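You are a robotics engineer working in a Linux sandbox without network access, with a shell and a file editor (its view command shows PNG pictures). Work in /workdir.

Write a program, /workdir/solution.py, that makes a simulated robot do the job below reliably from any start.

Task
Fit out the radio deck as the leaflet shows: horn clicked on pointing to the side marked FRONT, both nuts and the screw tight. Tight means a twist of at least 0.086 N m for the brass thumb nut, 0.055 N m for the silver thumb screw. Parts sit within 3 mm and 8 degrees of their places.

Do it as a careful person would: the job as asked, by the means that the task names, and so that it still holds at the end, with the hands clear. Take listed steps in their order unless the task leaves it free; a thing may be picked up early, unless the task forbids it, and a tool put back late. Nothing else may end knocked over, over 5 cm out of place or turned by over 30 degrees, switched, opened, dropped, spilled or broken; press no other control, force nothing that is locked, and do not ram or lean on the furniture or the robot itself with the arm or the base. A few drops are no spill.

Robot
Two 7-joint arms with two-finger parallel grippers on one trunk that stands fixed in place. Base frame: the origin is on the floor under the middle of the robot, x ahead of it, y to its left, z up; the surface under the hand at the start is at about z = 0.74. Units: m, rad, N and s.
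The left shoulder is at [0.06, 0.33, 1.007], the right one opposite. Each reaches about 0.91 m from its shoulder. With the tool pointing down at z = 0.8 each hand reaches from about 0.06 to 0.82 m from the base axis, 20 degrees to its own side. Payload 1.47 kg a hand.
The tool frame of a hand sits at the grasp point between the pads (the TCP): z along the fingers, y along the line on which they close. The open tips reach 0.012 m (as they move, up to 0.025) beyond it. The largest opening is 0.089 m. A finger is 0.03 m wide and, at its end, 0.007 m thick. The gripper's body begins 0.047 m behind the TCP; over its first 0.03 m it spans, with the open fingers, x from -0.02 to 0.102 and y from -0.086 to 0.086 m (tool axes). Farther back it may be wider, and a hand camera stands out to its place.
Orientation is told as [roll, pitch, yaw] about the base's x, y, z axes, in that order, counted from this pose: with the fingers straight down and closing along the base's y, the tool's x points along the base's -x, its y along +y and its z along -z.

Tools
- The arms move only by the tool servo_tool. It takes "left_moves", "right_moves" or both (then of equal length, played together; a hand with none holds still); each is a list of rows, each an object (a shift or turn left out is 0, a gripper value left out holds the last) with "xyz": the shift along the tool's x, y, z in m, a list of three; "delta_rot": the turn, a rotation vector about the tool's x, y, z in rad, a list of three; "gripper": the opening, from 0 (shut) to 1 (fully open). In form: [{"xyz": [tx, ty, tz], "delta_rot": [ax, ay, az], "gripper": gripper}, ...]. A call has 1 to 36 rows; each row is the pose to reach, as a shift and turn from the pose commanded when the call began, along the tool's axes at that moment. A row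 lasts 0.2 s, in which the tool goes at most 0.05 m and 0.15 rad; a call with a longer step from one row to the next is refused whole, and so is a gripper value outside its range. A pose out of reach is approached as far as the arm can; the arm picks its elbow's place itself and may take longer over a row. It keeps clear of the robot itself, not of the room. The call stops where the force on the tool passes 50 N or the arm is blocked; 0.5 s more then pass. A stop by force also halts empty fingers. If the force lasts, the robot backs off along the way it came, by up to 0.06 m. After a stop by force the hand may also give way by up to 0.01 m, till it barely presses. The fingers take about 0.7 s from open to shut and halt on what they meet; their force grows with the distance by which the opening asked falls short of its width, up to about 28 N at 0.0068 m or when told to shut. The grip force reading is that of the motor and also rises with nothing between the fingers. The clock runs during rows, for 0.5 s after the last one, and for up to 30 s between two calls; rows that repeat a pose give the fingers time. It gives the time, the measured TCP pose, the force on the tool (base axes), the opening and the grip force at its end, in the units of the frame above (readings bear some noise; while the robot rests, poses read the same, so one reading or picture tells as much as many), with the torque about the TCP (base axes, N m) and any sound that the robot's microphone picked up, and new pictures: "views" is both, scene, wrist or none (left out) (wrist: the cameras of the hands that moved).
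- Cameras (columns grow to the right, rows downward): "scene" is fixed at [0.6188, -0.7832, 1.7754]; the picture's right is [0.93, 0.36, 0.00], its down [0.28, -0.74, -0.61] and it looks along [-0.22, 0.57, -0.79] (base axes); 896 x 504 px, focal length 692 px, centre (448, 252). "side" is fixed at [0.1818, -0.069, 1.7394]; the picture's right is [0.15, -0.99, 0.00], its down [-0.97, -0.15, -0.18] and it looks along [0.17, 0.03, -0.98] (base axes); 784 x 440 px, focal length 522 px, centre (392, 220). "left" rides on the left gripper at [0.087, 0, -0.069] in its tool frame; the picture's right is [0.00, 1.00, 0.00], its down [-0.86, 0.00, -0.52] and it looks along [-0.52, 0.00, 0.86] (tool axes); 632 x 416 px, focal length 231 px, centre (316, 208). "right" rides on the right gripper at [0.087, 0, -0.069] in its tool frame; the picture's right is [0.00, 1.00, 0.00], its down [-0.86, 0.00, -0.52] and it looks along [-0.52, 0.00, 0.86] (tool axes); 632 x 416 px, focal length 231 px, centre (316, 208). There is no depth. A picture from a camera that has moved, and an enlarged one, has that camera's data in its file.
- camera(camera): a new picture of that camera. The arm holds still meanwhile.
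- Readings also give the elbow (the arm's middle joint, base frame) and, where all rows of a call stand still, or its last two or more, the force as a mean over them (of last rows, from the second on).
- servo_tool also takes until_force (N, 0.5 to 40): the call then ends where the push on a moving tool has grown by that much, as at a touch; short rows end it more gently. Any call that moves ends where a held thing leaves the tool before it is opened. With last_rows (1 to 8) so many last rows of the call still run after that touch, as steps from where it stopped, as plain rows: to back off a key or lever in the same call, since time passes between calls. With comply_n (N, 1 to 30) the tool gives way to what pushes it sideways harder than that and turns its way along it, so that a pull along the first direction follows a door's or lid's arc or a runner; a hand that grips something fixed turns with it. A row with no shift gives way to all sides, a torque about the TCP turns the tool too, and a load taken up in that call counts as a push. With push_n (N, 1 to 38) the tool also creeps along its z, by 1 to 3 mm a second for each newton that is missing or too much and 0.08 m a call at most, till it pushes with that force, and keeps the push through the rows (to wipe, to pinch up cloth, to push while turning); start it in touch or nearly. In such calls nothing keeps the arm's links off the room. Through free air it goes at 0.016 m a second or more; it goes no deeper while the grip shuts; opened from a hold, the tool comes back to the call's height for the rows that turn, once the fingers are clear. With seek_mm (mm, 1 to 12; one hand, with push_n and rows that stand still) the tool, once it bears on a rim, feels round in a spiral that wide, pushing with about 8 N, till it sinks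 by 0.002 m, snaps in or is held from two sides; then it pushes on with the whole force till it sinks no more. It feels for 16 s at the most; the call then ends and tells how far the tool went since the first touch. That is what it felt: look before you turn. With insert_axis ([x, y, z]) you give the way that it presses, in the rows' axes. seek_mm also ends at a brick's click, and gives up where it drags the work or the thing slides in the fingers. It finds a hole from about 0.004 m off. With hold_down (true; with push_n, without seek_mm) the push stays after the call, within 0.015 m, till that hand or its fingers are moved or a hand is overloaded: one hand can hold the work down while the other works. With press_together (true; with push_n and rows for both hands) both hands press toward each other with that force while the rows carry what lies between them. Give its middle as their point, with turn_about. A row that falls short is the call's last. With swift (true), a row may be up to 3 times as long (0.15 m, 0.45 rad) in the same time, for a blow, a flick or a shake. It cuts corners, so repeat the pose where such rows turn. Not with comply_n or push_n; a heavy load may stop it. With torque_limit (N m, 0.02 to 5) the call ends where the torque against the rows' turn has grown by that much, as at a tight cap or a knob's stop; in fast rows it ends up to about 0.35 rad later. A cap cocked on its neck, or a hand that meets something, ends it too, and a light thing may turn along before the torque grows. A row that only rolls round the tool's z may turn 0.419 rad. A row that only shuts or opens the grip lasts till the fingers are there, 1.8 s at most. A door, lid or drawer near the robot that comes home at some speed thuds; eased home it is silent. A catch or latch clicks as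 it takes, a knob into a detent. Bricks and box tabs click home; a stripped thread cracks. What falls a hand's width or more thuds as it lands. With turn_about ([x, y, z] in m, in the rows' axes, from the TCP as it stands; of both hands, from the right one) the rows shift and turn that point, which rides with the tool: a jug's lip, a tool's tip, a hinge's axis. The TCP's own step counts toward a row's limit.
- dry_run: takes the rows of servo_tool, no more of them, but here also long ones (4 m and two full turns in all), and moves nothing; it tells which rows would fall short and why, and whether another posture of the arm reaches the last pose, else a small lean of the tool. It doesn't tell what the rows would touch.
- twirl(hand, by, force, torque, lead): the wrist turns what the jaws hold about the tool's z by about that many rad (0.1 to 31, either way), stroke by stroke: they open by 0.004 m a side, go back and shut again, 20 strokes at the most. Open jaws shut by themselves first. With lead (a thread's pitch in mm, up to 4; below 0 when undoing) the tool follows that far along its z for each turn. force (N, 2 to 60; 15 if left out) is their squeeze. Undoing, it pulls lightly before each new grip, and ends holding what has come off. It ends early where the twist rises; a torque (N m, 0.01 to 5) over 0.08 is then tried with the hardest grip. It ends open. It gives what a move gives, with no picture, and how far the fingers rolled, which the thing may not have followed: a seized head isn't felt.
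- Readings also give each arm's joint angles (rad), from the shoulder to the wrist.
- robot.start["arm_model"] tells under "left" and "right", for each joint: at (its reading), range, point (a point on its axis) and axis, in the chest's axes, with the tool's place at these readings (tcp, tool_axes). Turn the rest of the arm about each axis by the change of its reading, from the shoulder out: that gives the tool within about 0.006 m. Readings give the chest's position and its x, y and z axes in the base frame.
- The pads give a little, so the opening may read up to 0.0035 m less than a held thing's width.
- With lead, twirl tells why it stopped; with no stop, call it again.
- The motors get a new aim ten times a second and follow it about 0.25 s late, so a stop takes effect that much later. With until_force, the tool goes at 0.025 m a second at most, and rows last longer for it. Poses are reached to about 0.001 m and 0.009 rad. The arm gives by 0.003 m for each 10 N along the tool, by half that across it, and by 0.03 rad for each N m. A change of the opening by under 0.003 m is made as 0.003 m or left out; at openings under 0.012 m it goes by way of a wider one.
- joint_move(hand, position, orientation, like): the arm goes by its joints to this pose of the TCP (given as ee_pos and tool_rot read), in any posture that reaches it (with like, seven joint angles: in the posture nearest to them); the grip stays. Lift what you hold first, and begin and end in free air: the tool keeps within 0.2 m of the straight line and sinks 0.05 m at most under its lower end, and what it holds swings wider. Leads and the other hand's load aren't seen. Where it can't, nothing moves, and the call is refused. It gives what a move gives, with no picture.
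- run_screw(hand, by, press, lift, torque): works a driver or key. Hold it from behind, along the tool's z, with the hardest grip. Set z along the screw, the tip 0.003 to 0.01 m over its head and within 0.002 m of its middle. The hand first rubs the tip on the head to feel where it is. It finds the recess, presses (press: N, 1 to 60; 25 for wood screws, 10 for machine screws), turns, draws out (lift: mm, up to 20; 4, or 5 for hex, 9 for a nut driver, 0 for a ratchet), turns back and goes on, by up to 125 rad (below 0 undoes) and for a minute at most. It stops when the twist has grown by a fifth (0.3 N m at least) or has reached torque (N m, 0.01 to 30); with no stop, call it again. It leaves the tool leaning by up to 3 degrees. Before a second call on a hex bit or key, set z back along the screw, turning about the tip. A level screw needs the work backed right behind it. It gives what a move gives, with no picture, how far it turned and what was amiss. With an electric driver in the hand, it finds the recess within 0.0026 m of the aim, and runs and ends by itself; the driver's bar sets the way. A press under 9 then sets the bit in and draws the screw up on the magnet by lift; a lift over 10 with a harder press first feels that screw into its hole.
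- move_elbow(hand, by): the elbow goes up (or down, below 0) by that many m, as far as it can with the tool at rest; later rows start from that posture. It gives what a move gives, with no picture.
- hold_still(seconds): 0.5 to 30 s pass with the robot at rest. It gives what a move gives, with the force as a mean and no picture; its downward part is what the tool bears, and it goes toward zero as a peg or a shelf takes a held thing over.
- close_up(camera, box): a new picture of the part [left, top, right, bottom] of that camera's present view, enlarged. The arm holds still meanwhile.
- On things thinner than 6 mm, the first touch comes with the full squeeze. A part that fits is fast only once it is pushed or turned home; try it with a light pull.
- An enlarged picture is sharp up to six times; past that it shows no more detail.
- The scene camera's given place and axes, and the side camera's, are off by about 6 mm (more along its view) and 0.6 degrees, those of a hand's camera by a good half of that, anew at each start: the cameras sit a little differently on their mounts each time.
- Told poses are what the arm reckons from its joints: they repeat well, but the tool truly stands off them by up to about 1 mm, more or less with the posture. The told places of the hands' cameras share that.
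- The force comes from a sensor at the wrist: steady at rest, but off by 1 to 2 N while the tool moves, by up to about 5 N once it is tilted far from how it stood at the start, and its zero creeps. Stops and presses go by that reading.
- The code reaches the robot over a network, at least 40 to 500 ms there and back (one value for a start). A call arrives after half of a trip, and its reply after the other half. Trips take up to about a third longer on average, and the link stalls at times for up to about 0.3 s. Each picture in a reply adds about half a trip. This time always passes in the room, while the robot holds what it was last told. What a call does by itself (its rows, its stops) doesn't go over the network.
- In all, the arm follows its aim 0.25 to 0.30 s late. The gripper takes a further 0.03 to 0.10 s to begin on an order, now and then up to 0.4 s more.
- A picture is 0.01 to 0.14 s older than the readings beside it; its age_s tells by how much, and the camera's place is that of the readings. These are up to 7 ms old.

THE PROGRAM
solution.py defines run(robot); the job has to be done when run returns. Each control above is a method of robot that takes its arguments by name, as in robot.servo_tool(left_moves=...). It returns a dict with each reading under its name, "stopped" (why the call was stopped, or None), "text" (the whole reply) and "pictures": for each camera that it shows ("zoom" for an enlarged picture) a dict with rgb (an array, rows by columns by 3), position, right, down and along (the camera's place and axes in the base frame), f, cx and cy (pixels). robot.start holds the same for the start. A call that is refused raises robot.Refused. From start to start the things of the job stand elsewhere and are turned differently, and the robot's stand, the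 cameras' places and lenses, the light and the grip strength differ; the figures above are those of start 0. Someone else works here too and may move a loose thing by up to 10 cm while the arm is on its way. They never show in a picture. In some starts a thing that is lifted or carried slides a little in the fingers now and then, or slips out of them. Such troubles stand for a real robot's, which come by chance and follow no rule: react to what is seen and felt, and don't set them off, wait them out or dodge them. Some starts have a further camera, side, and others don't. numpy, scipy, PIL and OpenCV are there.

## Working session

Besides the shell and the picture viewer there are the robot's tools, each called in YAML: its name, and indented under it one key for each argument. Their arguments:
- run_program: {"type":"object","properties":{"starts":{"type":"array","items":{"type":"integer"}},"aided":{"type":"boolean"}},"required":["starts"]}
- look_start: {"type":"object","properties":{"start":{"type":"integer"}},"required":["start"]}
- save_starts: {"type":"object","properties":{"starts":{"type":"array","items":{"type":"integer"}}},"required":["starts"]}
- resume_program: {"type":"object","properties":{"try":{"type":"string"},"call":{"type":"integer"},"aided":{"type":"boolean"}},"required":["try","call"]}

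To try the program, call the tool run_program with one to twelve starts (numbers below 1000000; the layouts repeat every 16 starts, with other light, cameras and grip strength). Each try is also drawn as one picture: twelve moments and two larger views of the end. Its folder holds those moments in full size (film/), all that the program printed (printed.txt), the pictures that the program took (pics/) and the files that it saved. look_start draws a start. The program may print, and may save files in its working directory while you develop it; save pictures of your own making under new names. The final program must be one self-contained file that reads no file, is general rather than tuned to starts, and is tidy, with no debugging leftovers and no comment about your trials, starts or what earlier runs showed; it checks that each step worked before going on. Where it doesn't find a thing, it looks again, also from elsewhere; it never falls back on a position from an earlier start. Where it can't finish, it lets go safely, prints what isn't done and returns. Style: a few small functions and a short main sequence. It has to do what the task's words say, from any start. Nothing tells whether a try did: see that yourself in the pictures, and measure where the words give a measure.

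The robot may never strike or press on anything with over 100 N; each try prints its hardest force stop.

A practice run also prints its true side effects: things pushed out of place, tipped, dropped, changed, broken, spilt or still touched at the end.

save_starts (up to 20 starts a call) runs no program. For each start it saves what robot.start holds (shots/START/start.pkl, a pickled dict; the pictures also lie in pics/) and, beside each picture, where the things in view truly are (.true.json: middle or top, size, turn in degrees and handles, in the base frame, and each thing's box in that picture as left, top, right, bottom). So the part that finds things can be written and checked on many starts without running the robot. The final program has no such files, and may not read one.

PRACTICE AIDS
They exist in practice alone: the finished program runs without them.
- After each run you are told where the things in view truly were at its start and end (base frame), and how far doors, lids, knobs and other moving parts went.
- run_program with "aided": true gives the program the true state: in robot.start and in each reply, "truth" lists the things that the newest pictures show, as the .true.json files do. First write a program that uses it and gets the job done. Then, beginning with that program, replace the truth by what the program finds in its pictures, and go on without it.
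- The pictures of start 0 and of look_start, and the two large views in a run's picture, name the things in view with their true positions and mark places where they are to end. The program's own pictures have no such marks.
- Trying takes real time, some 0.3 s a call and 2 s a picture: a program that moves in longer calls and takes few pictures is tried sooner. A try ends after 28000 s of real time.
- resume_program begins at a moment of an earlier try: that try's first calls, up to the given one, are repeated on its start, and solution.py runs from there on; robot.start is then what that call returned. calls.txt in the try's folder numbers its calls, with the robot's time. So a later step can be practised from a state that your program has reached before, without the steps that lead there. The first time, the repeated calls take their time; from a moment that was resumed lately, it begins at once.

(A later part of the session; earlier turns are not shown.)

```bash
cd /workdir; cat x/devlog.py x/e7.py x/e6.py x/e5.py x/e4.py x/e3.py x/e2.py x/m.py x/t4.py x/off.py x/t1.py x/t3.py; python x/tab.py
```

```text
import pickle as _pk, sys as _sys, time as _time
np.set_printoptions(precision=4,suppress=True,linewidth=200)
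LOG=[]
_pi=Picture.__init__
def _pinit(self,data,frame=np.eye(4)): _pi(self,data,frame); self.data=data
Picture.__init__=_pinit
_hp=Hand.picture
def _hpic(self,point=None,radius=None,tag=None):
    p=_hp(self,point,radius)
    d=dict(p.data); d['rgb']=cv2.imencode('.png',p.rgb)[1]
    d.update(tag=tag or _sys._getframe(1).f_code.co_name,hand=self.side,grip_width=self.width,joints=self.read('joint angles'),fix=self.fix.copy(),mount=self.mount.copy(),base=self.base.copy(),tool=self.tool.copy(),truth=getattr(self.robot,'truth',None),call=self.robot.n,fits=[],
             parts=[(q.name,q.pose,q.fitted) for q in JOB[0].parts] if JOB else None)
    p.ix=len(LOG); LOG.append(d); return p
Hand.picture=_hpic
JOB=[]
_ji=Job.__init__
def _jinit(self,robot):
    _ji(self,robot if isinstance(robot,Spy) else Spy(robot)); JOB.append(self)
Job.__init__=_jinit
def shape_name(shape):
    for q in JOB[0].parts:
        if q.shape is shape: return q.name
    return 'deck' if shape is DECK else 'finger' if shape is FINGER else '?'
_fe=fit_edges
def fit_edges(views,seen_at,spread,slides,**kw):
    x,share=_fe(views,seen_at,spread,slides,**kw)
    for (shape,p),T in zip(views,seen_at(x)):
        if hasattr(p,'ix'): LOG[p.ix]['fits'].append((shape_name(shape),T,share.mean()))
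    return x,share
class Spy:
    def __init__(s,r): s._r=r; s.start=r.start; s.Refused=r.Refused; s.truth=r.start.get('truth'); s.n=0; s.t=0
    def __getattr__(s,k):
        f=getattr(s._r,k)
        def g(**kw):
            r=f(**kw); s.n+=1; s.t=r.get('time',s.t)
            if 'truth' in r: s.truth=r['truth']
            if 'heard' in r.get('text',''): print(f'   [{s.n}]',[l for l in r['text'].split('\n') if 'heard' in l])
            if (r.get('stopped') and 'as much as was asked' not in r['stopped'] and 'it sank' not in r['stopped'] and k!='twirl'): print(f'   [{s.n} t{s.t}] {k} stopped={r.get("stopped")}')
            return r
        return g
def dump():
    _pk.dump(LOG,open('log.pkl','wb'))
def snap(name):
    j=JOB[0]
    _pk.dump(dict(n=j.hands[0].robot.n,hands=[{k:v for k,v in h.__dict__.items() if k not in('robot','reply')} for h in j.hands],parts=[(q.pose,q.fitted,dict(held=getattr(q,'held',None))) for q in j.parts]),open(f'snap_{name}.pkl','wb'))
    print('SNAP',name,'call',j.hands[0].robot.n)
def state(h,t=''):
    print(t,f'[{h.robot.n}] t',h.reply['time'],'p',(h.tool[:3,3]*1e3).round(1),'F',h.read('force'),'T',h.read('ft_torque'),'w',h.width,h.read('grip_force'),'q',h.read('joint angles').round(2),'roll',round(h.present_roll(),2),h.reply['stopped'] or '')
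def truths(h,key):
    th=h.robot.truth; th=th if isinstance(th,list) else th['things']
    return [t for t in th if key in t['name']]
KEY={'servo':'new steer','clamp':'servo clamp','nut':'thumb nut','horn':'servo horn','screw':'thumb screw','pack':'hard pack'}
def restore(robot,path):
    s=_pk.load(open('/workdir/runs/'+path,'rb')); job=Job.__new__(Job); spy=Spy(robot); spy.n=s['n']; job.hands=[]; job.parts=make_parts(); JOB.append(job)
    for d in s['hands']:
        h=Hand.__new__(Hand); h.drift=np.zeros(3); h.__dict__.update(d); h.robot=spy; h.reply=robot.start; job.hands.append(h)
    for q,v in zip(job.parts,s['parts']):
        q.pose,q.fitted=v[:2]
        if len(v)>2: q.__dict__.update(v[2])
    return job
def show(T): return f"{(T[:3,3]*1e3).round(2)} r{np.degrees(turn_of(T)).round(1)}"
def tell(h,part,t=''):
    th=truths(h,KEY[part.name.split()[-1]]); o=f'{t} [{h.robot.n}] {part.name} est '+(show(part.pose) if part.pose is not None else 'None')
    if th and part.pose is not None:
        x=min(th,key=lambda x:norm(apply(h.base,x['centre'])-part.place)); o+=f" | true-est {((apply(h.base,x['centre'])-part.place)*1e3).round(1)} yaw {wrap(np.radians(x['yaw'])+yaw_of(h.base))*57.3:.0f} tilt {x['tilt']}"
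    print(o)


def short(h): return ' | '.join(l for l in h.reply['text'].split('\n') if not l.startswith(('left','right','chest','time'))).replace("the force on the tool changed by as much as was asked; the commanded pose now lies on the row's line, as far along as the tool got",'touch').replace('; the commanded pose is now the measured one','')
def brief(h,t=''):
    q=[q for q in JOB[0].parts if q.held is not None]; T=h.read_pose()
    print(t,f'[{h.robot.n}] t',h.reply['time'],('part' if q else 'tool'),((T@q[0].held if q else T)[:3,3]*1e3).round(1),'F',h.read('force'),'T',h.read('ft_torque'),'w',h.width,short(h)[:200])
_fo=Hand.follow
def _follow(self,poses,opening=None,**o):
    r=_fo(self,poses,opening,**o)
    if o and VERBOSE and ('torque_limit' not in o or not r or abs(self.read('ft_torque')[2])>.07): brief(self,'    '+','.join(k for k in o if k!='insert_axis'))
    return r
Hand.follow=_follow
_ca=Hand.call
def _call(self,control,**a):
    r=_ca(self,control,**a)
    if control!='move_elbow' and VERBOSE: brief(self,'    '+control)
    return r
Hand.call=_call
VERBOSE=1
def run(robot):
    job=restore(robot,'024_start0/snap_horn.pkl'); hand=job.hands[1]
    try:
        horn=job.parts[4]; part=job.parts[5]; part.seat[:2,3]=horn.pose[:2,3]
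        hand,goal=fetch(job,part); print(part.name,hand.side,'held',show(part.held),hand.width); snap('held_screw')
        insert(job,hand,part,goal,.0625); tell(hand,part,'in'); snap('in_screw')
        let_go(hand,part); brief(hand); inspect(job,hand,part,.0596,.0005,.003); tell(hand,part,'inspect'); snap('on_screw')
        t0=_time.time(); hand=tighten(job,part,.0655,2.6,.08); print('real',_time.time()-t0)
        inspect(job,hand,part,.0561,.0005,.003); tell(hand,part,'inspect'); inspect(job,hand,horn,.0561,.0005,.003); tell(hand,horn,'inspect'); snap('screw')
        part=job.parts[6]
        hand,goal=fetch(job,part); print(part.name,hand.side,'held',show(part.held),hand.width); snap('held_pack')
        insert(job,hand,part,goal,.018); tell(hand,part,'in')
        let_go(hand,part); brief(hand); inspect(job,hand,part,.0143,.002,.003); tell(hand,part,'inspect')
        for h in job.hands: park(h,job.relief())
    finally: dump()
def run(robot):
    job=restore(robot,'014_start0/snap_in_second.pkl'); hand=job.hands[1]; part=job.parts[3]
    try:
        let_go(hand,part); t0=_time.time()
        hand=tighten(job,part,.0537,.72,.115); print('real',_time.time()-t0)
        inspect(job,hand,part,.050,.0003,.003); tell(hand,part,'inspect')
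        servo=job.parts[0]; inspect(job,hand,servo,.0157,.001,.0001); tell(hand,servo,'servo')
        for p in job.parts[4:6]: p.seat[:2,3]=apply(servo.pose,(-.01,0,.044))[:2]
        snap('nuts'); part=job.parts[4]
        hand,goal=fetch(job,part); print(part.name,hand.side,'held',show(part.held))
        insert(job,hand,part,goal,.0585); tell(hand,part,'in'); snap('in_horn')
        for f in (6,10,15,20,26):
            hand.follow([hand.tool]*8,push_n=f,insert_axis=(-hand.tool[2,:3]).tolist()); print(hand.reply.keys() if f==6 else '')
        see_held(hand,part); tell(hand,part,'pushed'); let_go(hand,part); inspect(job,hand,part,.0553,.0003,.003); tell(hand,part,'inspect'); snap('horn')
    finally: dump()
ENTRY={'servo':45.5,'clamp':57.2,'nut':57.2,'horn':60.8,'screw':64.3,'pack':30}
def fetch(job,part):
    for _ in range(4):
        hand,grasp,goal,seated=approach(job,part); tell(hand,part,'hover'); state(hand)
        take(job,hand,part,grasp); state(hand,'took'); h0=part.held
        see_held(job,hand,part); print('held shift',show(inv(h0)@part.held),'in tool',show(part.held))
        if seated: return hand,goal
        carry(job,hand,part,raised(goal,.01)); see_held(job,hand,part)
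        hand.straight(raised(goal,-.001)@inv(part.held),.003,until_force=3); state(hand,'relay')
        part.pose=hand.tool@part.held
        hand.grip(hand.width+.008); hand.straight(above(part,hand.tool))
def over(job,hand,part,goal):
    e=ENTRY[part.name.split()[-1]]*MM-goal[2,3]
    carry(job,hand,part,raised(goal,e+.008)); line_up(job,hand,part,raised(goal,e+.008),1); line_up(job,hand,part,raised(goal,e+.001),3); part.pose=hand.tool@part.held; tell(hand,part,'lined')
def short(h): return ' | '.join(l for l in h.reply['text'].split('\n') if not l.startswith(('left','right','chest','time')))
def brief(h,t=''): print(t,f'[{h.robot.n}] t',h.reply['time'],'p',(h.read_pose()[:3,3]*1e3).round(1),'F',h.read('force'),'T',h.read('ft_torque'),'w',h.width,short(h).replace('the force on the tool changed by as much as was asked; the commanded pose now lies on the row\'s line, as far along as the tool got','touch').replace('; the commanded pose is now the measured one','')[:230])
def run(robot):
    job=Job(robot)
    try:
        find_deck(job)
        for h in job.hands[::-1]:
            calibrate(job,h); state(h,'cal')
        snap('cal')
        for side,spot,height,ahead in LOOKOUTS[:2]:
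            h=job.hands[side]; spot=np.array([*spot,0]); rel=job.relief(); bring_out(job,h,rel)
            travel(h,overlook(h,spot,height,ahead),rel,margin=.05,opening=FULL_OPENING); state(h,'survey')
            p=h.picture(spot,.52*height,tag='survey'); th=[t for k in KEY.values() for t in truths(h,k)]
            for t in th:
                c=apply(h.base,t['centre']); q=[q for q in job.parts if KEY[q.name.split()[-1]] in t['name']][0]
                if c[0]*h.sign<0.03: h.picture(c,1.4*q.radius+.004,tag='z_'+q.name.split()[-1])
    finally: dump()
def run(robot):
    job=Job(robot)
    try:
        find_deck(job); print('deck',inv(job.hands[0].base)[:3,3],yaw_of(inv(job.hands[0].base)))
        for h in job.hands[::-1]:
            calibrate(job,h); state(h,'cal'); print('deck',inv(h.base)[:3,3],yaw_of(inv(h.base)),'fix',h.fix[:3,3]*1e3,turn_of(h.fix)*1e3)
            rel=job.relief(); spot=np.array([-.165*h.sign,-.06,0])
            travel(h,overlook(h,spot,.30,Y),rel,opening=FULL_OPENING); state(h,'survey')
            h.picture(spot+[0,.025,0],.165,tag='survey')
        snap('cal')
        if robot.start['left_ee_pos'][0]==0.4504:
            h=job.hands[0]; travel(h,h.rolled(np.array([-.048,0,.1]),-UP,0),rel)
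            T0=None
            for d in [0,0,0,1,0,-1,0,1,-1,1,-1]:
                h.straight(raised(h.tool,d*.003)); h.picture(tag='step')
                if T0 is None: T0=h.tool
                print('step',d,((h.tool[:3,3]-T0[:3,3])*1000).round(2),turn_of(h.tool@inv(T0)))
    finally: dump()
def run(robot):
    robot=Spy(robot)
    th=robot.truth if isinstance(robot.truth,list) else robot.truth['things']
    cl=[t for t in th if 'clamp' in t['name']][0]['centre']
    D=flat(cl[0]-.045,cl[1]-.216,.75,-np.pi/2)
    H=[Hand(robot,s) for s in ('left','right')]
    def go(h,T,**kw):
        h.follow(h.leg(h.tool,T,h.present_roll()),**kw); state(h)
    def park(h): go(h,h.rolled(np.array([.28,.58*h.sign,.98]),-UP,-2.2*h.sign))
    for h in H:
        h.call('move_elbow',by=0.3); state(h,'elbow'); print(h.read('elbow'))
    park(H[1])
    for h in H:
        at=apply(D,(-.17*h.sign,-.06,.22))
        go(h,pose(at)@flat(0,0,0,np.pi/2*h.sign*0+np.pi)@DOWN if False else pose(at)@flat(0,0,0,h.sign*.6)@DOWN,opening=FULL_OPENING)
        h.picture(tag='full')
        h.picture(apply(D,(-.17*h.sign,-.04,0)),.17,tag='survey')
        h.picture(apply(h.tool,(0,0,0)),.04,tag='fingers')
        at=apply(D,(-.048,0,.11)); d=at-h.shoulder; d[2]=0
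        at=at-unit(d)*max(0,norm(d)-.66)
        for r in (-2.3,-.8,.8,2.3):
            go(h,h.rolled(at,-UP,r*h.sign),opening=.06)
            h.picture(apply(D,(-.048,0,.04)),.05,tag='cal')
        if robot.start['left_ee_pos'][0]==0.4504 and h.sign>0:
            T=h.tool.copy()
            for d in ([.0003,0,0],[.0003,0,0],[-.0005,0,0],[0,.0005,0],[0,-.001,0],[0,0,-.01],[0,0,-.01],[0,0,.02]):
                T=shifted(h.tool,d); h.straight(T); h.picture(tag='step'); print('step',d,(h.tool[:3,3]-T[:3,3])*1000,turn_of(h.tool@inv(T)))
        park(h)
    dump()
"""m.py runs(comma) selection(tags or indices, comma) cols width [nofit]"""
exec(open('/workdir/x/off.py').read())
SH={p.name:p.shape for p in make_parts()}; SH['deck']=DECK; SH['finger']=FINGER
def load(run):
    L=pickle.load(open((glob.glob(f'/workdir/runs/{run}/log.pkl')+glob.glob(f'/workdir/runs/{run}*/log.pkl'))[0],'rb')); P=[]
    for i,d in enumerate(L):
        d['rgb']=cv2.imdecode(d['rgb'],1); p=Picture(d,d['base']); p.camera=p.told@d['fix']; p.d=d; p.tag=d['tag']; p.ix=i
        p.screens=[(FINGER,d['tool']@T,.8*MM) for T in finger_poses(d['grip_width'])]; P.append(p)
    return P
if __name__=='__main__' and sys.argv[0].endswith('m.py'):
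    ims=[];lab=[]
    for run in sys.argv[1].split(','):
        P=load(run); sel=sys.argv[2].split(',')
        if sel==['list']: print(' '.join(f"{p.ix}:{p.tag}" for p in P)); sys.exit()
        for a in list(sel):
            if '-' in a: lo,hi=a.split('-'); sel+=[str(k) for k in range(int(lo),int(hi)+1)]
        for p in P:
            if p.tag in sel or str(p.ix) in sel:
                im=cv2.resize(p.rgb,None,fx=2,fy=2,interpolation=cv2.INTER_CUBIC); best={}
                for n,T,s in p.d['fits']:
                    if n not in best or s>=best[n][1]-.02: best[n]=(T,s)
                if len(sys.argv)<=5:
                    for n,(T,s) in best.items():
                        if n in SH and n!='finger': draw(SH[n],p,p.camera@T,im=im,col=(255,0,255) if n!='deck' else (0,255,255))
                ims.append(Image.fromarray(im)); lab.append(f"{run} {p.ix} {p.tag} c{p.d['call']} "+' '.join(f'{n}:{s:.2f}' for n,(T,s) in best.items()))
    mont(ims,'/workdir/v/a.png',int(sys.argv[3]),int(sys.argv[4]),labels=lab)
exec(open('/workdir/x/off.py').read())
def restore(path):
    s=pickle.load(open('/workdir/runs/'+path,'rb')); job=Job.__new__(Job); job.hands=[]; job.parts=make_parts()
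    for d in s['hands']:
        h=Hand.__new__(Hand); h.__dict__.update(d); job.hands.append(h)
    for q,v in zip(job.parts,s['parts']): q.pose,q.fitted=v[:2]
    return job
def show(T): return f"{(T[:3,3]*1e3).round(2)} r{np.degrees(turn_of(T)).round(1)}"
if __name__=='__main__':
    job=restore('024_start0/snap_horn.pkl')
    for p in job.parts: print(p.name,show(p.pose))
    part=job.parts[5]; relief=job.relief(without=part)
    here=np.array([grasp_costs(job.hands,relief,part,T,ROOM_TO_TAKE) for T in part.twins(part.pose)])
    ahead=np.array([grasp_costs(job.hands,relief,part,T,ROOM_TO_LEAVE,True) for T in part.twins(part.seat)])
    print(here.min(),ahead.min(),np.isfinite(here).sum(),np.isfinite(ahead).sum(), relief.gap(relief.low,part.pose,part.shape.points))
    def desc(g):
        n=len(PAD_SPOTS); return f"pinch{g//(2*len(LEANS)*n)} flip{g//(len(LEANS)*n)%2} lean{np.degrees(LEANS[g//n%len(LEANS)]):.0f} spot{PAD_SPOTS[g%n]*1e3}"
    for h in range(2):
        for g in np.flatnonzero(np.isfinite(here[0,h])):
            T=part.twins(part.pose)[0]@part.grasps[g]
            print(h,desc(g),'%.2f'%here[0,h,g],'%.2f'%ahead[:,h,g].min(),'lean %.0f camz %.2f'%(np.degrees(angle(T[:3,2],-UP)),T[2,0]), 'seat camz %.2f'%(part.seat@part.grasps[g])[2,0])
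import pickle,sys,glob,time,os
sys.path.insert(0,'/workdir'); sys.path.insert(0,'/workdir/x')
for f in sorted(glob.glob('/workdir/src/*.py')): exec(compile(open(f).read(),f,'exec'))
from mont import mont
from PIL import Image
np.set_printoptions(precision=4,suppress=True,linewidth=200)
def draw(shape,p,T,sc=2,col=(255,0,255),im=None):
    if im is None: im=cv2.resize(p.rgb,None,fx=sc,fy=sc,interpolation=cv2.INTER_CUBIC)
    _,uv,_=visible_edges(shape,p,inv(p.camera)@T)
    for u,v in uv: cv2.circle(im,(int(((u+.5)*sc-.5)*16),int(((v+.5)*sc-.5)*16)),12,col,-1,cv2.LINE_AA,4)
    return im
class Fake:
    def __init__(s,n): s.start=pickle.load(open(f'/workdir/shots/{n}/start.pkl','rb'))
KEY={'servo':'new steer','clamp':'servo clamp','nut':'thumb nut','horn':'servo horn','screw':'thumb screw','pack':'hard pack'}
def truth_pose(part,x,W):
    """rough pose in the deck frame from a truth entry (tilt direction unknown)"""
    R=flat(0,0,0,np.radians(x['yaw']))
    if x['tilt']>60: R=R@pose(turn=(np.pi/2,0,0))
    T=pose(x['centre'])@R@pose(-part.middle)
    return W@T
exec(open('x/off.py').read())
from tab import things,DX
for s in range(16):
    r=Fake(s); H=[Hand(r,k) for k in('left','right')]; D=flat(*DX[s],.75,-np.pi/2)
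    for h in H: h.anchor(D)
    t=time.time(); parts=make_parts(); th=list(things(s).values())
    for p in parts:
        x=[x for x in th if KEY[p.name.split()[-1]] in x['name']][0]; th.remove(x); p.pose=truth_pose(p,x,inv(D))
        if x['tilt']<60 and x['tilt']>3: p.pose=raised(p.pose,.004 if p.name!='horn' else .002)
    out=[]
    for p in parts:
        rel=Relief([q for q in parts if q is not p]); o=p.name[:5]+':'
        for k in range(4):
            try: h,g,goal,seat=plan(H,rel,p)
            except Trouble as e: o+='FAIL'; break
            a,b=p.pose@p.grasps[g],goal@p.grasps[g]
            sp=PAD_SPOTS[g%len(PAD_SPOTS)]*1e3
            o+=f"{h.side[0]}{np.degrees(angle(a[:3,2],-UP)):.0f}/{np.degrees(angle(b[:3,2],-UP)):.0f}({sp[0]:.0f},{sp[1]:.0f}){'u' if b[2,0]>.1 else 'd' if b[2,0]<-.1 else ''}"
            p.pose=goal
            if seat: break
            o+=f">{(p.place[:2]*1e3).round()}>"
        if 'nut' in p.name: p.pose=raised(p.pose,-.0047)
        if 'horn' in p.name: p.pose=raised(p.pose,-.0012)
        out.append(o)
    print(s,' '.join(out),'%.1fs'%(time.time()-t))
exec(open('x/m.py').read().split("if __name__")[0])
class FH:
    def __init__(s,p): s.p=p
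    def picture(s,*a): return s.p
def tr(p,key):
    th=p.d['truth']; th=th if isinstance(th,list) else th['things']
    return [t for t in th if key in t['name']]
ims=[];lab=[]
for run in sys.argv[1].split(','):
    P=load(run); job=Job.__new__(Job); job.parts=make_parts(); S=None; out=[]
    for hand in ('left','right'):
      S=[s for s in P if s.tag=='survey' and s.d['hand']==hand][0]; todo=[p for p in P if p.tag.startswith('z_') and p.d['hand']==hand]
      for part in sorted(job.parts,key=lambda q:-q.radius):
        if part.pose is not None: continue
        k=part.name.split()[-1]; pl=np.array(sightings(job,part,S)); zs=[p for p in todo if p.tag=='z_'+k]
        if not zs:
            if len(pl): out.append(f'{k} absent, {len(pl)} proposals {(pl[:,:2]*1e3).round().tolist()}')
            continue
        p=zs[0]; todo.remove(p)
        t=min(tr(S,KEY[k]),key=lambda t:norm(p.project(apply(p.d['base'],t['centre']))-p.size/2)); c=apply(p.d['base'],t['centre'])
        d=norm(S.project(pl)-S.project(c))*.87 if len(pl) else np.array([99])
        rank=int(d.argmin()); place=pl[rank] if d.min()<35 else c
        t0=time.time(); log=[]; fp=fit_pose
        def fit_pose(*a,**kw):
            r=fp(*a,**kw); log.append((round(float(r[1].mean()),2),round(float(likeness(a[0],a[1],r[0])),2))); return r
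        recognise(job,part,FH(p),place); fit_pose=fp
        if part.pose is None: out.append(f"{k} rank{rank} d{d.min():.0f} NONE {log}"); im=cv2.resize(p.rgb,None,fx=2,fy=2)
        else:
            T=inv(p.d['base'])@part.pose
            out.append(f"{k} r{rank} d{d.min():.0f} e{((part.place-c)*1e3-(0,1,1)).round(0)} yaw{np.degrees(wrap(yaw_of(T)-np.radians(t['yaw']))):.0f} tilt{np.degrees(angle(T[:3,2],UP)):.0f}/{t['tilt']} {max(log)} n{len(log)} {time.time()-t0:.0f}s")
            im=draw(part.shape,p,part.pose)
        ims.append(Image.fromarray(im)); lab.append(run+' '+k)
    print(run); print('\n'.join('   '+o for o in out))
if len(sys.argv)>2: k=[i for i,l in enumerate(lab) if any(l.endswith(w) for w in sys.argv[2].split(","))]; ims=[ims[i].crop((300,150,964,682)) for i in k]; lab=[lab[i] for i in k]
mont(ims,"v/a.png",4,480,labels=lab)
0 (0.46, -0.05) steer(-135,-97,26|-177,15) pack(90,-124,22|82,0) horn(51,135,14|-90,0) nut(-45,270,14|-90,0) nut(-46,199,14|91,0) screw(-62,-198,16|48,90)
1 (0.51, -0.1) steer(-141,239,22|7,0) pack(32,-297,22|30,0) horn(28,138,14|135,0) nut(-74,322,4|-149,0) nut(-45,215,14|-90,0) screw(-50,-140,21|-90,0)
2 (0.61, -0.05) steer(98,54,32|113,0) pack(-134,-21,19|23,8) horn(51,135,14|-90,0) nut(-45,270,14|-90,0) nut(-45,215,14|-90,0) screw(-29,-184,16|-23,90)
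3 (0.41, -0.05) steer(96,11,32|-99,0) pack(-139,-121,19|-179,8) horn(51,135,14|-90,0) nut(-43,245,14|96,0) nut(-45,215,14|-90,0) screw(-58,-122,16|151,90)
4 (0.71, 0.05) steer(87,-121,32|39,0) pack(-24,-267,22|0,0) horn(51,135,14|-90,0) nut(-45,270,14|-90,0) nut(-37,160,14|0,0) screw(-38,-171,16|114,90)
5 (0.46, -0.05) steer(49,298,32|154,0) pack(-91,-224,22|-52,0) horn(38,139,15|133,19) nut(-161,293,4|130,0) nut(-45,215,14|-90,0) screw(-50,-140,21|-90,0)
6 (0.41, -0.05) steer(-104,-151,32|-167,0) pack(-144,5,18|-112,8) horn(32,134,14|66,0) nut(-152,289,4|131,0) nut(-45,215,14|-90,0) screw(-61,-209,16|-91,90)
7 (0.41, -0.1) steer(-159,-26,22|131,0) pack(-17,-295,22|150,0) horn(51,135,14|-90,0) nut(-45,270,14|-90,0) nut(-45,215,14|-90,0) screw(-65,-145,16|-169,90)
8 (0.41, -0.05) steer(-92,91,32|149,0) pack(-140,-154,18|-122,8) horn(51,135,14|-90,0) nut(-39,297,14|-56,0) nut(-45,215,14|-90,0) screw(-61,-47,16|-66,90)
9 (0.71, 0.05) steer(-106,10,32|170,0) pack(30,-251,22|136,0) horn(51,135,14|-90,0) nut(-45,270,14|-90,0) nut(-64,194,14|170,0) screw(-50,-140,21|-90,0)
10 (0.51, -0.05) steer(-155,258,22|-77,0) pack(65,-303,22|158,14) horn(31,139,14|-18,6) nut(-34,253,14|-147,0) nut(-47,173,14|114,0) screw(-33,-125,16|-17,90)
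11 (0.46, -0.1) steer(-124,-157,28|-155,19) pack(-35,-290,22|-6,0) horn(48,152,14|-81,5) nut(-47,279,14|14,0) nut(-27,218,14|-18,0) screw(-40,-165,16|-126,90)
12 (0.41, -0.05) steer(70,287,32|-178,0) pack(-89,-238,22|171,0) horn(19,132,14|162,5) nut(-143,291,4|-77,0) nut(-45,215,14|-90,0) screw(-24,-174,16|46,90)
13 (0.46, -0.1) steer(-158,178,22|98,0) pack(-28,-247,22|-88,0) horn(51,135,14|-90,0) nut(-58,270,14|1,0) nut(-53,156,14|-166,0) screw(-71,-76,16|140,90)
14 (0.41, -0.05) steer(-161,232,22|-173,0) pack(-114,-56,22|83,20) horn(35,134,14|154,0) nut(-33,277,14|-63,0) nut(-34,150,14|164,0) screw(-50,-161,16|121,90)
15 (0.51, -0.05) steer(-161,-134,22|-126,0) pack(53,-226,22|-69,0) horn(20,138,14|-124,5) nut(-51,285,14|-100,0) nut(-45,215,14|-90,0) screw(-63,-80,16|-10,90)
```

View /workdir/start0/pics/000_scene.png

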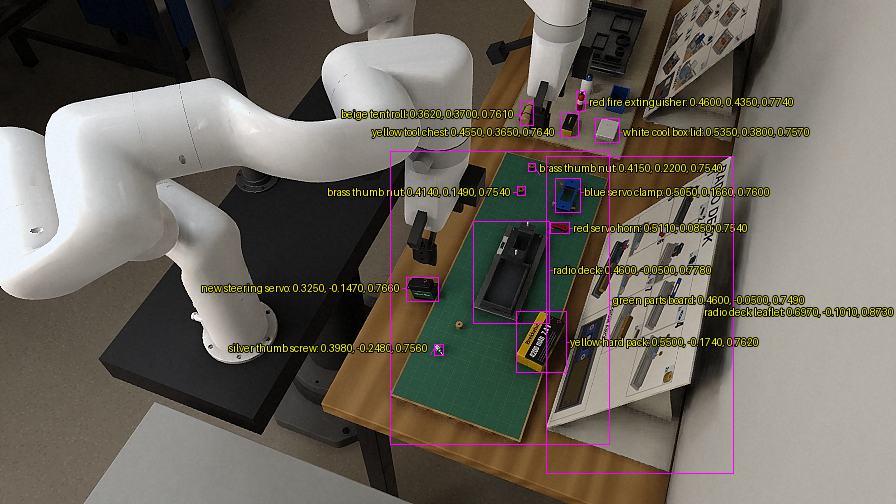

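```bash
cd /workdir; ls runs/026_start0; cat runs/026_start0/printed.txt; python x/m.py 026 list
```

```text
calls.txt
film
film.png
log.pkl
pics
printed.txt
snap_held_screw.pkl
snap_in_screw.pkl
snap_on_screw.pkl
solution.py
    until_force [414] t 783.5 tool [191.6 -71.1  28.3] F [-0.2  0.6  0.5] T [ 0.06  0.02 -0.03] w 0.022 
screw right held [ 0.41 -0.04 31.67] r[-102.   102.   -40.4] 0.0125
SNAP held_screw call 417
    until_force [437] t 804.7 part [-57.6   0.3  60.6] F [0.5 0.1 0.1] T [ 0.    0.08 -0.04] w 0.0125 stopped in row 3 (right hand): touch
in [438] screw est [-57.79  -0.07  60.18] r[ -0.5  -0.  -75. ] | true-est [0.3 1.6 4. ] yaw 26 tilt 3
SNAP in_screw call 438
 [440] t 807.7 tool [-20.4  10.2 103.9] F [ 0.3  0.1 -0.4] T [ 0.    0.08 -0.06] w 0.0173 
inspect [442] screw est [-57.24   0.37  55.18] r[ -0.2   0.2 -75. ] | true-est [-131.7 -149.4  -68.7] yaw -52 tilt 90
SNAP on_screw call 442
    until_force [448] t 818.9 tool [-58.   -0.3  89.4] F [0.1 0.3 0. ] T [-0.05  0.04 -0.04] w 0.0173 
real 19.551018714904785
Traceback (most recent call last):
  File "solution.py", line 1383, in run
    inspect(job,hand,part,.0561,.0005,.003); tell(hand,part,'inspect'); inspect(job,hand,horn,.0561,.0005,.003); tell(hand,horn,'inspect'); snap('screw')
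    ~~~~~~~^^^^^^^^^^^^^^^^^^^^^^^^^^^^^^^^
  File "solution.py", line 1263, in inspect
    raise Trouble("it is not seen in its seat")
<run_path>.Trouble: it is not seen in its seat
0:recognise 1:recognise 2:see_held 3:see_held 4:see_deck 5:see_held 6:see_deck 7:see_held 8:see_deck 9:see_held 10:see_deck 11:see_held 12:see_deck 13:see_held 14:see_deck 15:inspect 16:see_deck 17:see_deck 18:inspect
```

```bash
cd /workdir; python x/m.py 026 0,1,2,3,11,13,14,15 2 760
```

```text
(no output)
```

View /workdir/v/a.png

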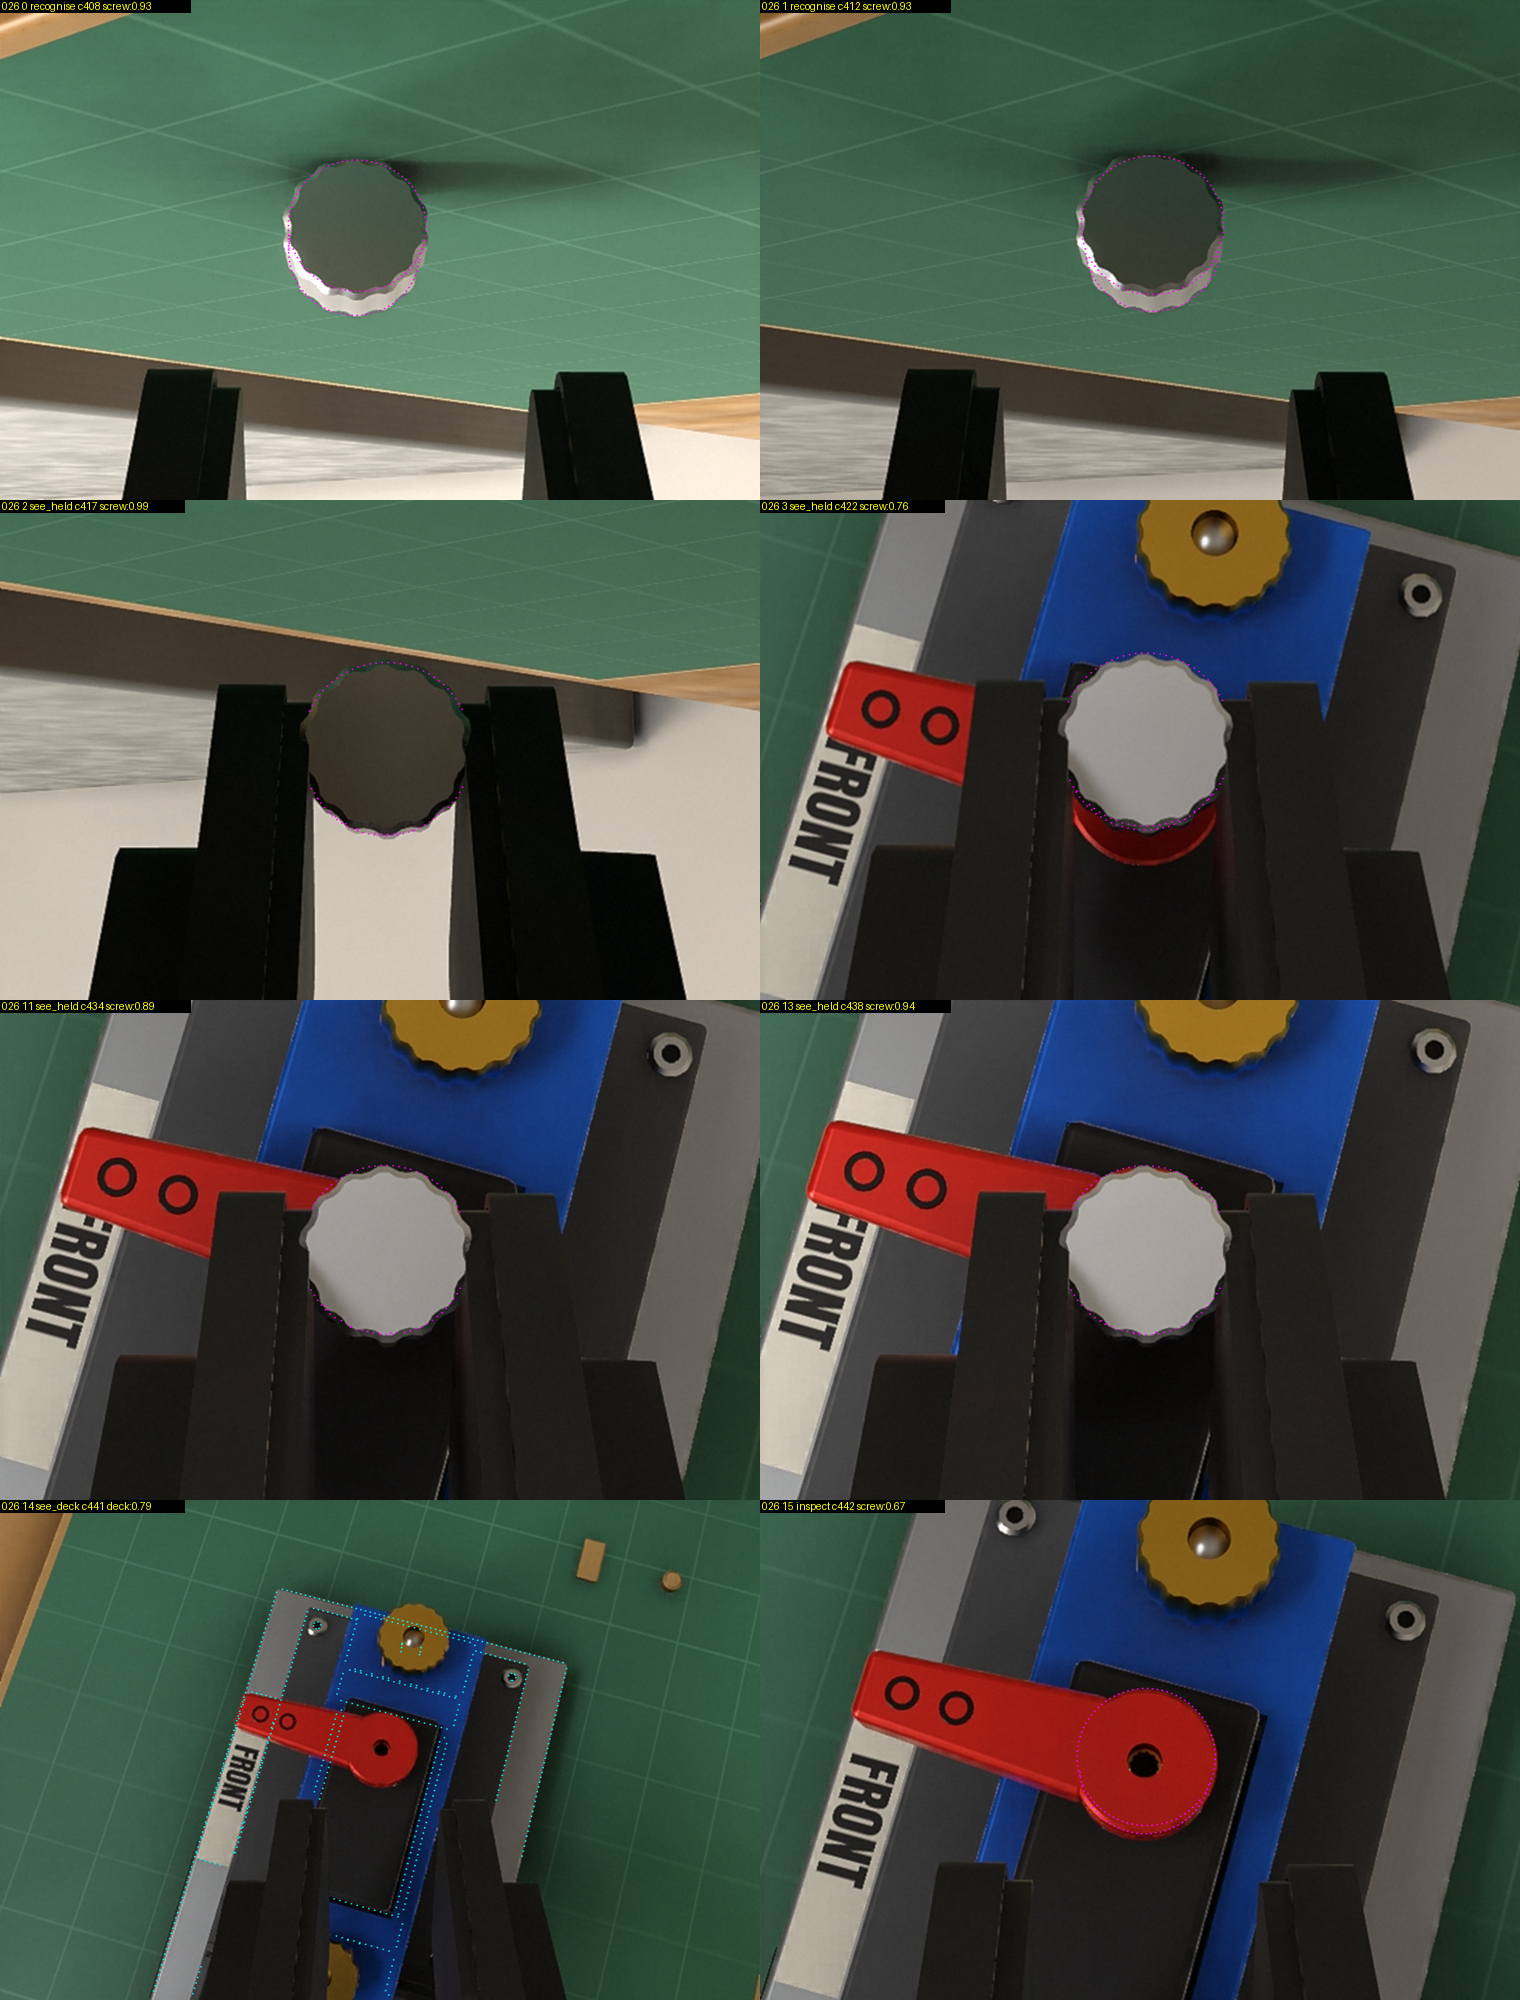

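```bash
cd /workdir; cat x/e8.py; tail -22 runs/024_start0/solution.py; cat runs/024_start0/printed.txt; tail -30 runs/014_start0/printed.txt | cut -c1-330
```

```text
def run(robot):
    job=Job(robot); rows=[]
    for hand in job.hands:
        bring_out(job,hand)
        for x,y,roll,lean in [(.45,0,-2.2,0),(.45,0,-.75,0),(.45,0,.75,0),(.45,0,2.2,0),(.3,.2,0,0),(.65,0,0,0),(.65,0,2,0),(.5,-.1,0,.5)]:
            travel(hand,hand.rolled(np.array([x,y*hand.sign,1.0]),unit(np.array([lean,0,-1.])),roll))
            r=robot.close_up(camera=hand.side,box=[200,100,400,232]); p=Picture(r['pictures']['zoom'])
            e=hand.read_pose(); m=inv(e)@p.told
            if not rows: print([k for k in r if k!='text'],r['text'])
            d=p.told[:3,3]-apply(e,(.087,0,-.069))
            print(hand.side,x,y,roll,'yaw %.2f'%yaw_of(e@DOWN),(m[:3,3]*1e3).round(2),turn_of(m).round(4),'world',(d*1e3).round(2)); rows.append(m)
    r=_ca(self,control,**a)
    if control!='move_elbow' and VERBOSE: brief(self,'    '+control)
    return r
Hand.call=_call
VERBOSE=1
def run(robot):
    job=restore(robot,'018_start0/snap_nuts.pkl'); hand=job.hands[1]
    try:
        servo=job.parts[0]
        for p in job.parts[4:6]: p.seat[:2,3]=apply(servo.pose,(-.01,0,.044))[:2]
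        part=job.parts[4]
        hand,goal=fetch(job,part); print(part.name,hand.side,'held',show(part.held),hand.width)
        insert(job,hand,part,goal,.0592); tell(hand,part,'in'); snap('in_horn')
        let_go(hand,part); brief(hand); inspect(job,hand,part,.058,.0005,.003); tell(hand,part,'inspect'); snap('on_horn')
        T=hand.tool.copy(); T[:3,3]=(*part.seat[:2,3],.0685+tip_reach(0))
        hand.grip(0); hand.straight(T); hand.straight(raised(T,-.008),.002,until_force=2)
        for f in (5,8,12,16,22,30):
            hand.follow([hand.tool]*8,push_n=f,comply_n=1); print('  tips',hand.read_pose()[2,3]-tip_reach(0))
            if 'click' in hand.reply['text']: print(hand.reply['text']); break
        hand.straight(raised(hand.tool,.035),.01); hand.grip(.025)
        inspect(job,hand,part,.0553,.0005,.003); tell(hand,part,'inspect'); snap('horn')
    finally: dump()
    until_force [366] t 726.8 tool [-133.4   64.7   26.8] F [0.4 0.3 0. ] T [-0.04  0.08 -0.03] w 0.0235 
horn right held [-0.52 -0.   27.34] r[126.6 127.5   0.5] 0.014
    until_force [386] t 741.2 part [-58.2  -0.   57.7] F [-0.1  0.1  0.5] T [-0.04  0.01 -0.04] w 0.014 stopped in row 3 (right hand): touch
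in [387] horn est [-58.57   0.17  57.78] r[ 0.   0.2 -0.1] | true-est [-1.5  0.4 -0.7] yaw 1 tilt 1
SNAP in_horn call 387
 [389] t 744.5 tool [-58.4  -0.2 106.6] F [0.4 0.5 0. ] T [-0.08  0.07 -0.04] w 0.0187 
inspect [391] horn est [-58.04  -0.2   58.15] r[ 0.4  0.  -0.7] | true-est [-0.6  0.3 -1.1] yaw -1 tilt 6
SNAP on_horn call 391
    until_force [394] t 748.6 tool [-58.6   0.4  88.6] F [0.4 0.2 0.6] T [-0.04  0.06 -0.03] w 0.0 stopped in row 4 (right hand): touch
    push_n,comply_n [395] t 750.9 tool [-58.7   0.5  88.5] F [ 0.2 -0.4  5. ] T [-0.05  0.06 -0.03] w 0.0 
  tips 0.06466903215980246
    push_n,comply_n [396] t 753.1 tool [-58.7   0.5  88.4] F [-0.1  0.3  7.4] T [-0.07  0.08 -0.04] w 0.0 
  tips 0.06456903223160892
    push_n,comply_n [397] t 755.3 tool [-58.8   0.5  88.3] F [-0.7 -0.8 11.9] T [-0.06  0.08 -0.03] w 0.0 
  tips 0.06446903939703963
    push_n,comply_n [398] t 757.5 tool [-58.9   0.5  88.2] F [-0.6 -0.1 16.2] T [-0.06  0.12 -0.03] w 0.0 
  tips 0.06436904656247033
    push_n,comply_n [399] t 759.7 tool [-58.9   0.4  87.1] F [ 0.  -0.2 21.9] T [-0.11  0.11 -0.04] w 0.0 heard: snap
  tips 0.06326916698090457
    push_n,comply_n [400] t 762.0 tool [-59.    0.6  87.1] F [ 0.9  0.  30.1] T [-0.1   0.14 -0.04] w 0.0 
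  tips 0.06326893481740525
inspect [404] horn est [-58.08  -0.01  56.54] r[-0.3  0.  -0.4] | true-est [-0.6  0.3 -0.5] yaw -0 tilt 0
SNAP horn call 404
SNAP in_servo call 120
inspect [124] servo est [-48.25  -0.23  16.21] r[-0.2  0.3  0.4] | true-est [-0.8  1.2 -0.7] yaw 0 tilt 0
SNAP done_servo call 124
    until_force [134] t 223.6 tool [-216.8   45.    29.5] F [ 0.2 -0.5  0. ] T [0.07 0.04 0.  ] w 0.0405 
clamp left held [ 0.02 -0.03 21.07] r[-179.9    0.     0.1]
    until_force [149] t 236.0 part [-48.3  -0.3  54.7] F [ 0.1 -0.2  0.4] T [ 0.04  0.   -0.01] w 0.03 stopped in row 4 (left hand): touch
    push_n,comply_n [150] t 238.7 part [-48.4  -0.4  54.4] F [-0.6 -0.2  5. ] T [-0.02  0.08 -0.03] w 0.03 
    push_n,seek_mm [151] t 244.3 part [-49.2  -0.5  45.1] F [ 0.1 -0.5  0.7] T [ 0.02  0.03 -0.01] w 0.03 the left tool went since the first touch: [-0.0001, 0.0008, -0.0094] | stopped in row 10 (left hand): it sank and bears again, or is held from two sides
in [152] clamp est [-48.39   0.53  45.1 ] r[ 0.1 -0.4  0.3] | true-est [-1.  -0.9 -2. ] yaw -0 tilt 0
SNAP in_clamp call 152
inspect [156] clamp est [-48.49   0.8   44.88] r[-0.3 -0.6  0.1] | true-est [-1.  -0.8 -1.9] yaw -0 tilt 0
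SNAP done_clamp call 156
    until_force [181] t 301.6 tool [-218.    -8.8   26.1] F [ 0.2 -0.2  0.2] T [0.03 0.02 0.02] w 0.0245 
first nut left held [-0.42 -0.03 25.68] r[-126.9 -126.9    0.9]
    until_force [203] t 318.0 part [-13.6  -1.1  53.7] F [ 0.  -0.1  0.5] T [ 0.   -0.03 -0.02] w 0.0147 stopped in row 3 (left hand): touch
in [204] first nut est [-12.83   0.42  53.67] r[  0.8  -0.1 -45.1] | true-est [-0.5 -1.6 -1.6] yaw -11 tilt 0
SNAP in_first call 204
    twirl [205] t 378.6 tool [-13.4  -0.5  78.7] F [-0.1 -0.2  0.2] T [ 0.04 -0.02 -0.01] w 0.0235 fingers rolled: 19.024 | strokes: 7
    twirl [207] t 448.6 tool [-12.3  -0.1  78.3] F [0.  0.2 0. ] T [-0.02  0.   -0.02] w 0.0227 fingers rolled: 18.85 | strokes: 7
    twirl [209] t 467.8 tool [-13.6  -1.4  78.2] F [-0.1  0.   0.2] T [-0.01 -0.02 -0.02] w 0.0227 fingers rolled: 0.017 | strokes: 2 | stopped: the twist at the wrist rose to the torque asked for
inspect [213] first nut est [-12.97   0.01  49.33] r[  0.1   0.  -45.1] | true-est [-1.  -1.3 -1. ] yaw -22 tilt 0
SNAP done_first call 213
    until_force [224] t 493.7 tool [-201.   -44.9   25.8] F [ 0.4  0.1 -0.2] T [ 0.    0.06 -0.02] w 0.0245 
second nut right held [-0.51  0.01 25.49] r[-127.  -127.     0.5]
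    until_force [238] t 505.4 part [-84.7   0.5  53.3] F [ 0.2  0.3 -0.6] T [ 0.01  0.06 -0.03] w 0.0145 stopped in row 3 (right hand): touch
in [239] second nut est [-83.43  -0.02  53.48] r[ 0.6  0.5 75.1] | true-est [-1.1  0.7 -0.5] yaw -152 tilt 0
SNAP in_second call 239
    twirl [240] t 517.2 tool [-85.5   1.2  78.7] F [ 0.3  0.2 -0.2] T [-0.02  0.06 -0.03] w 0.0227 fingers rolled: 0.192 | strokes: 2 | stopped: the twist at the wrist rose to the torque asked for
inspect [244] second nut est [-82.99   0.02  53.05] r[ 0.2 -0.  75.1] | true-est [-1.3  0.6 -0.1] yaw -168 tilt 0
SNAP done_second call 244
```

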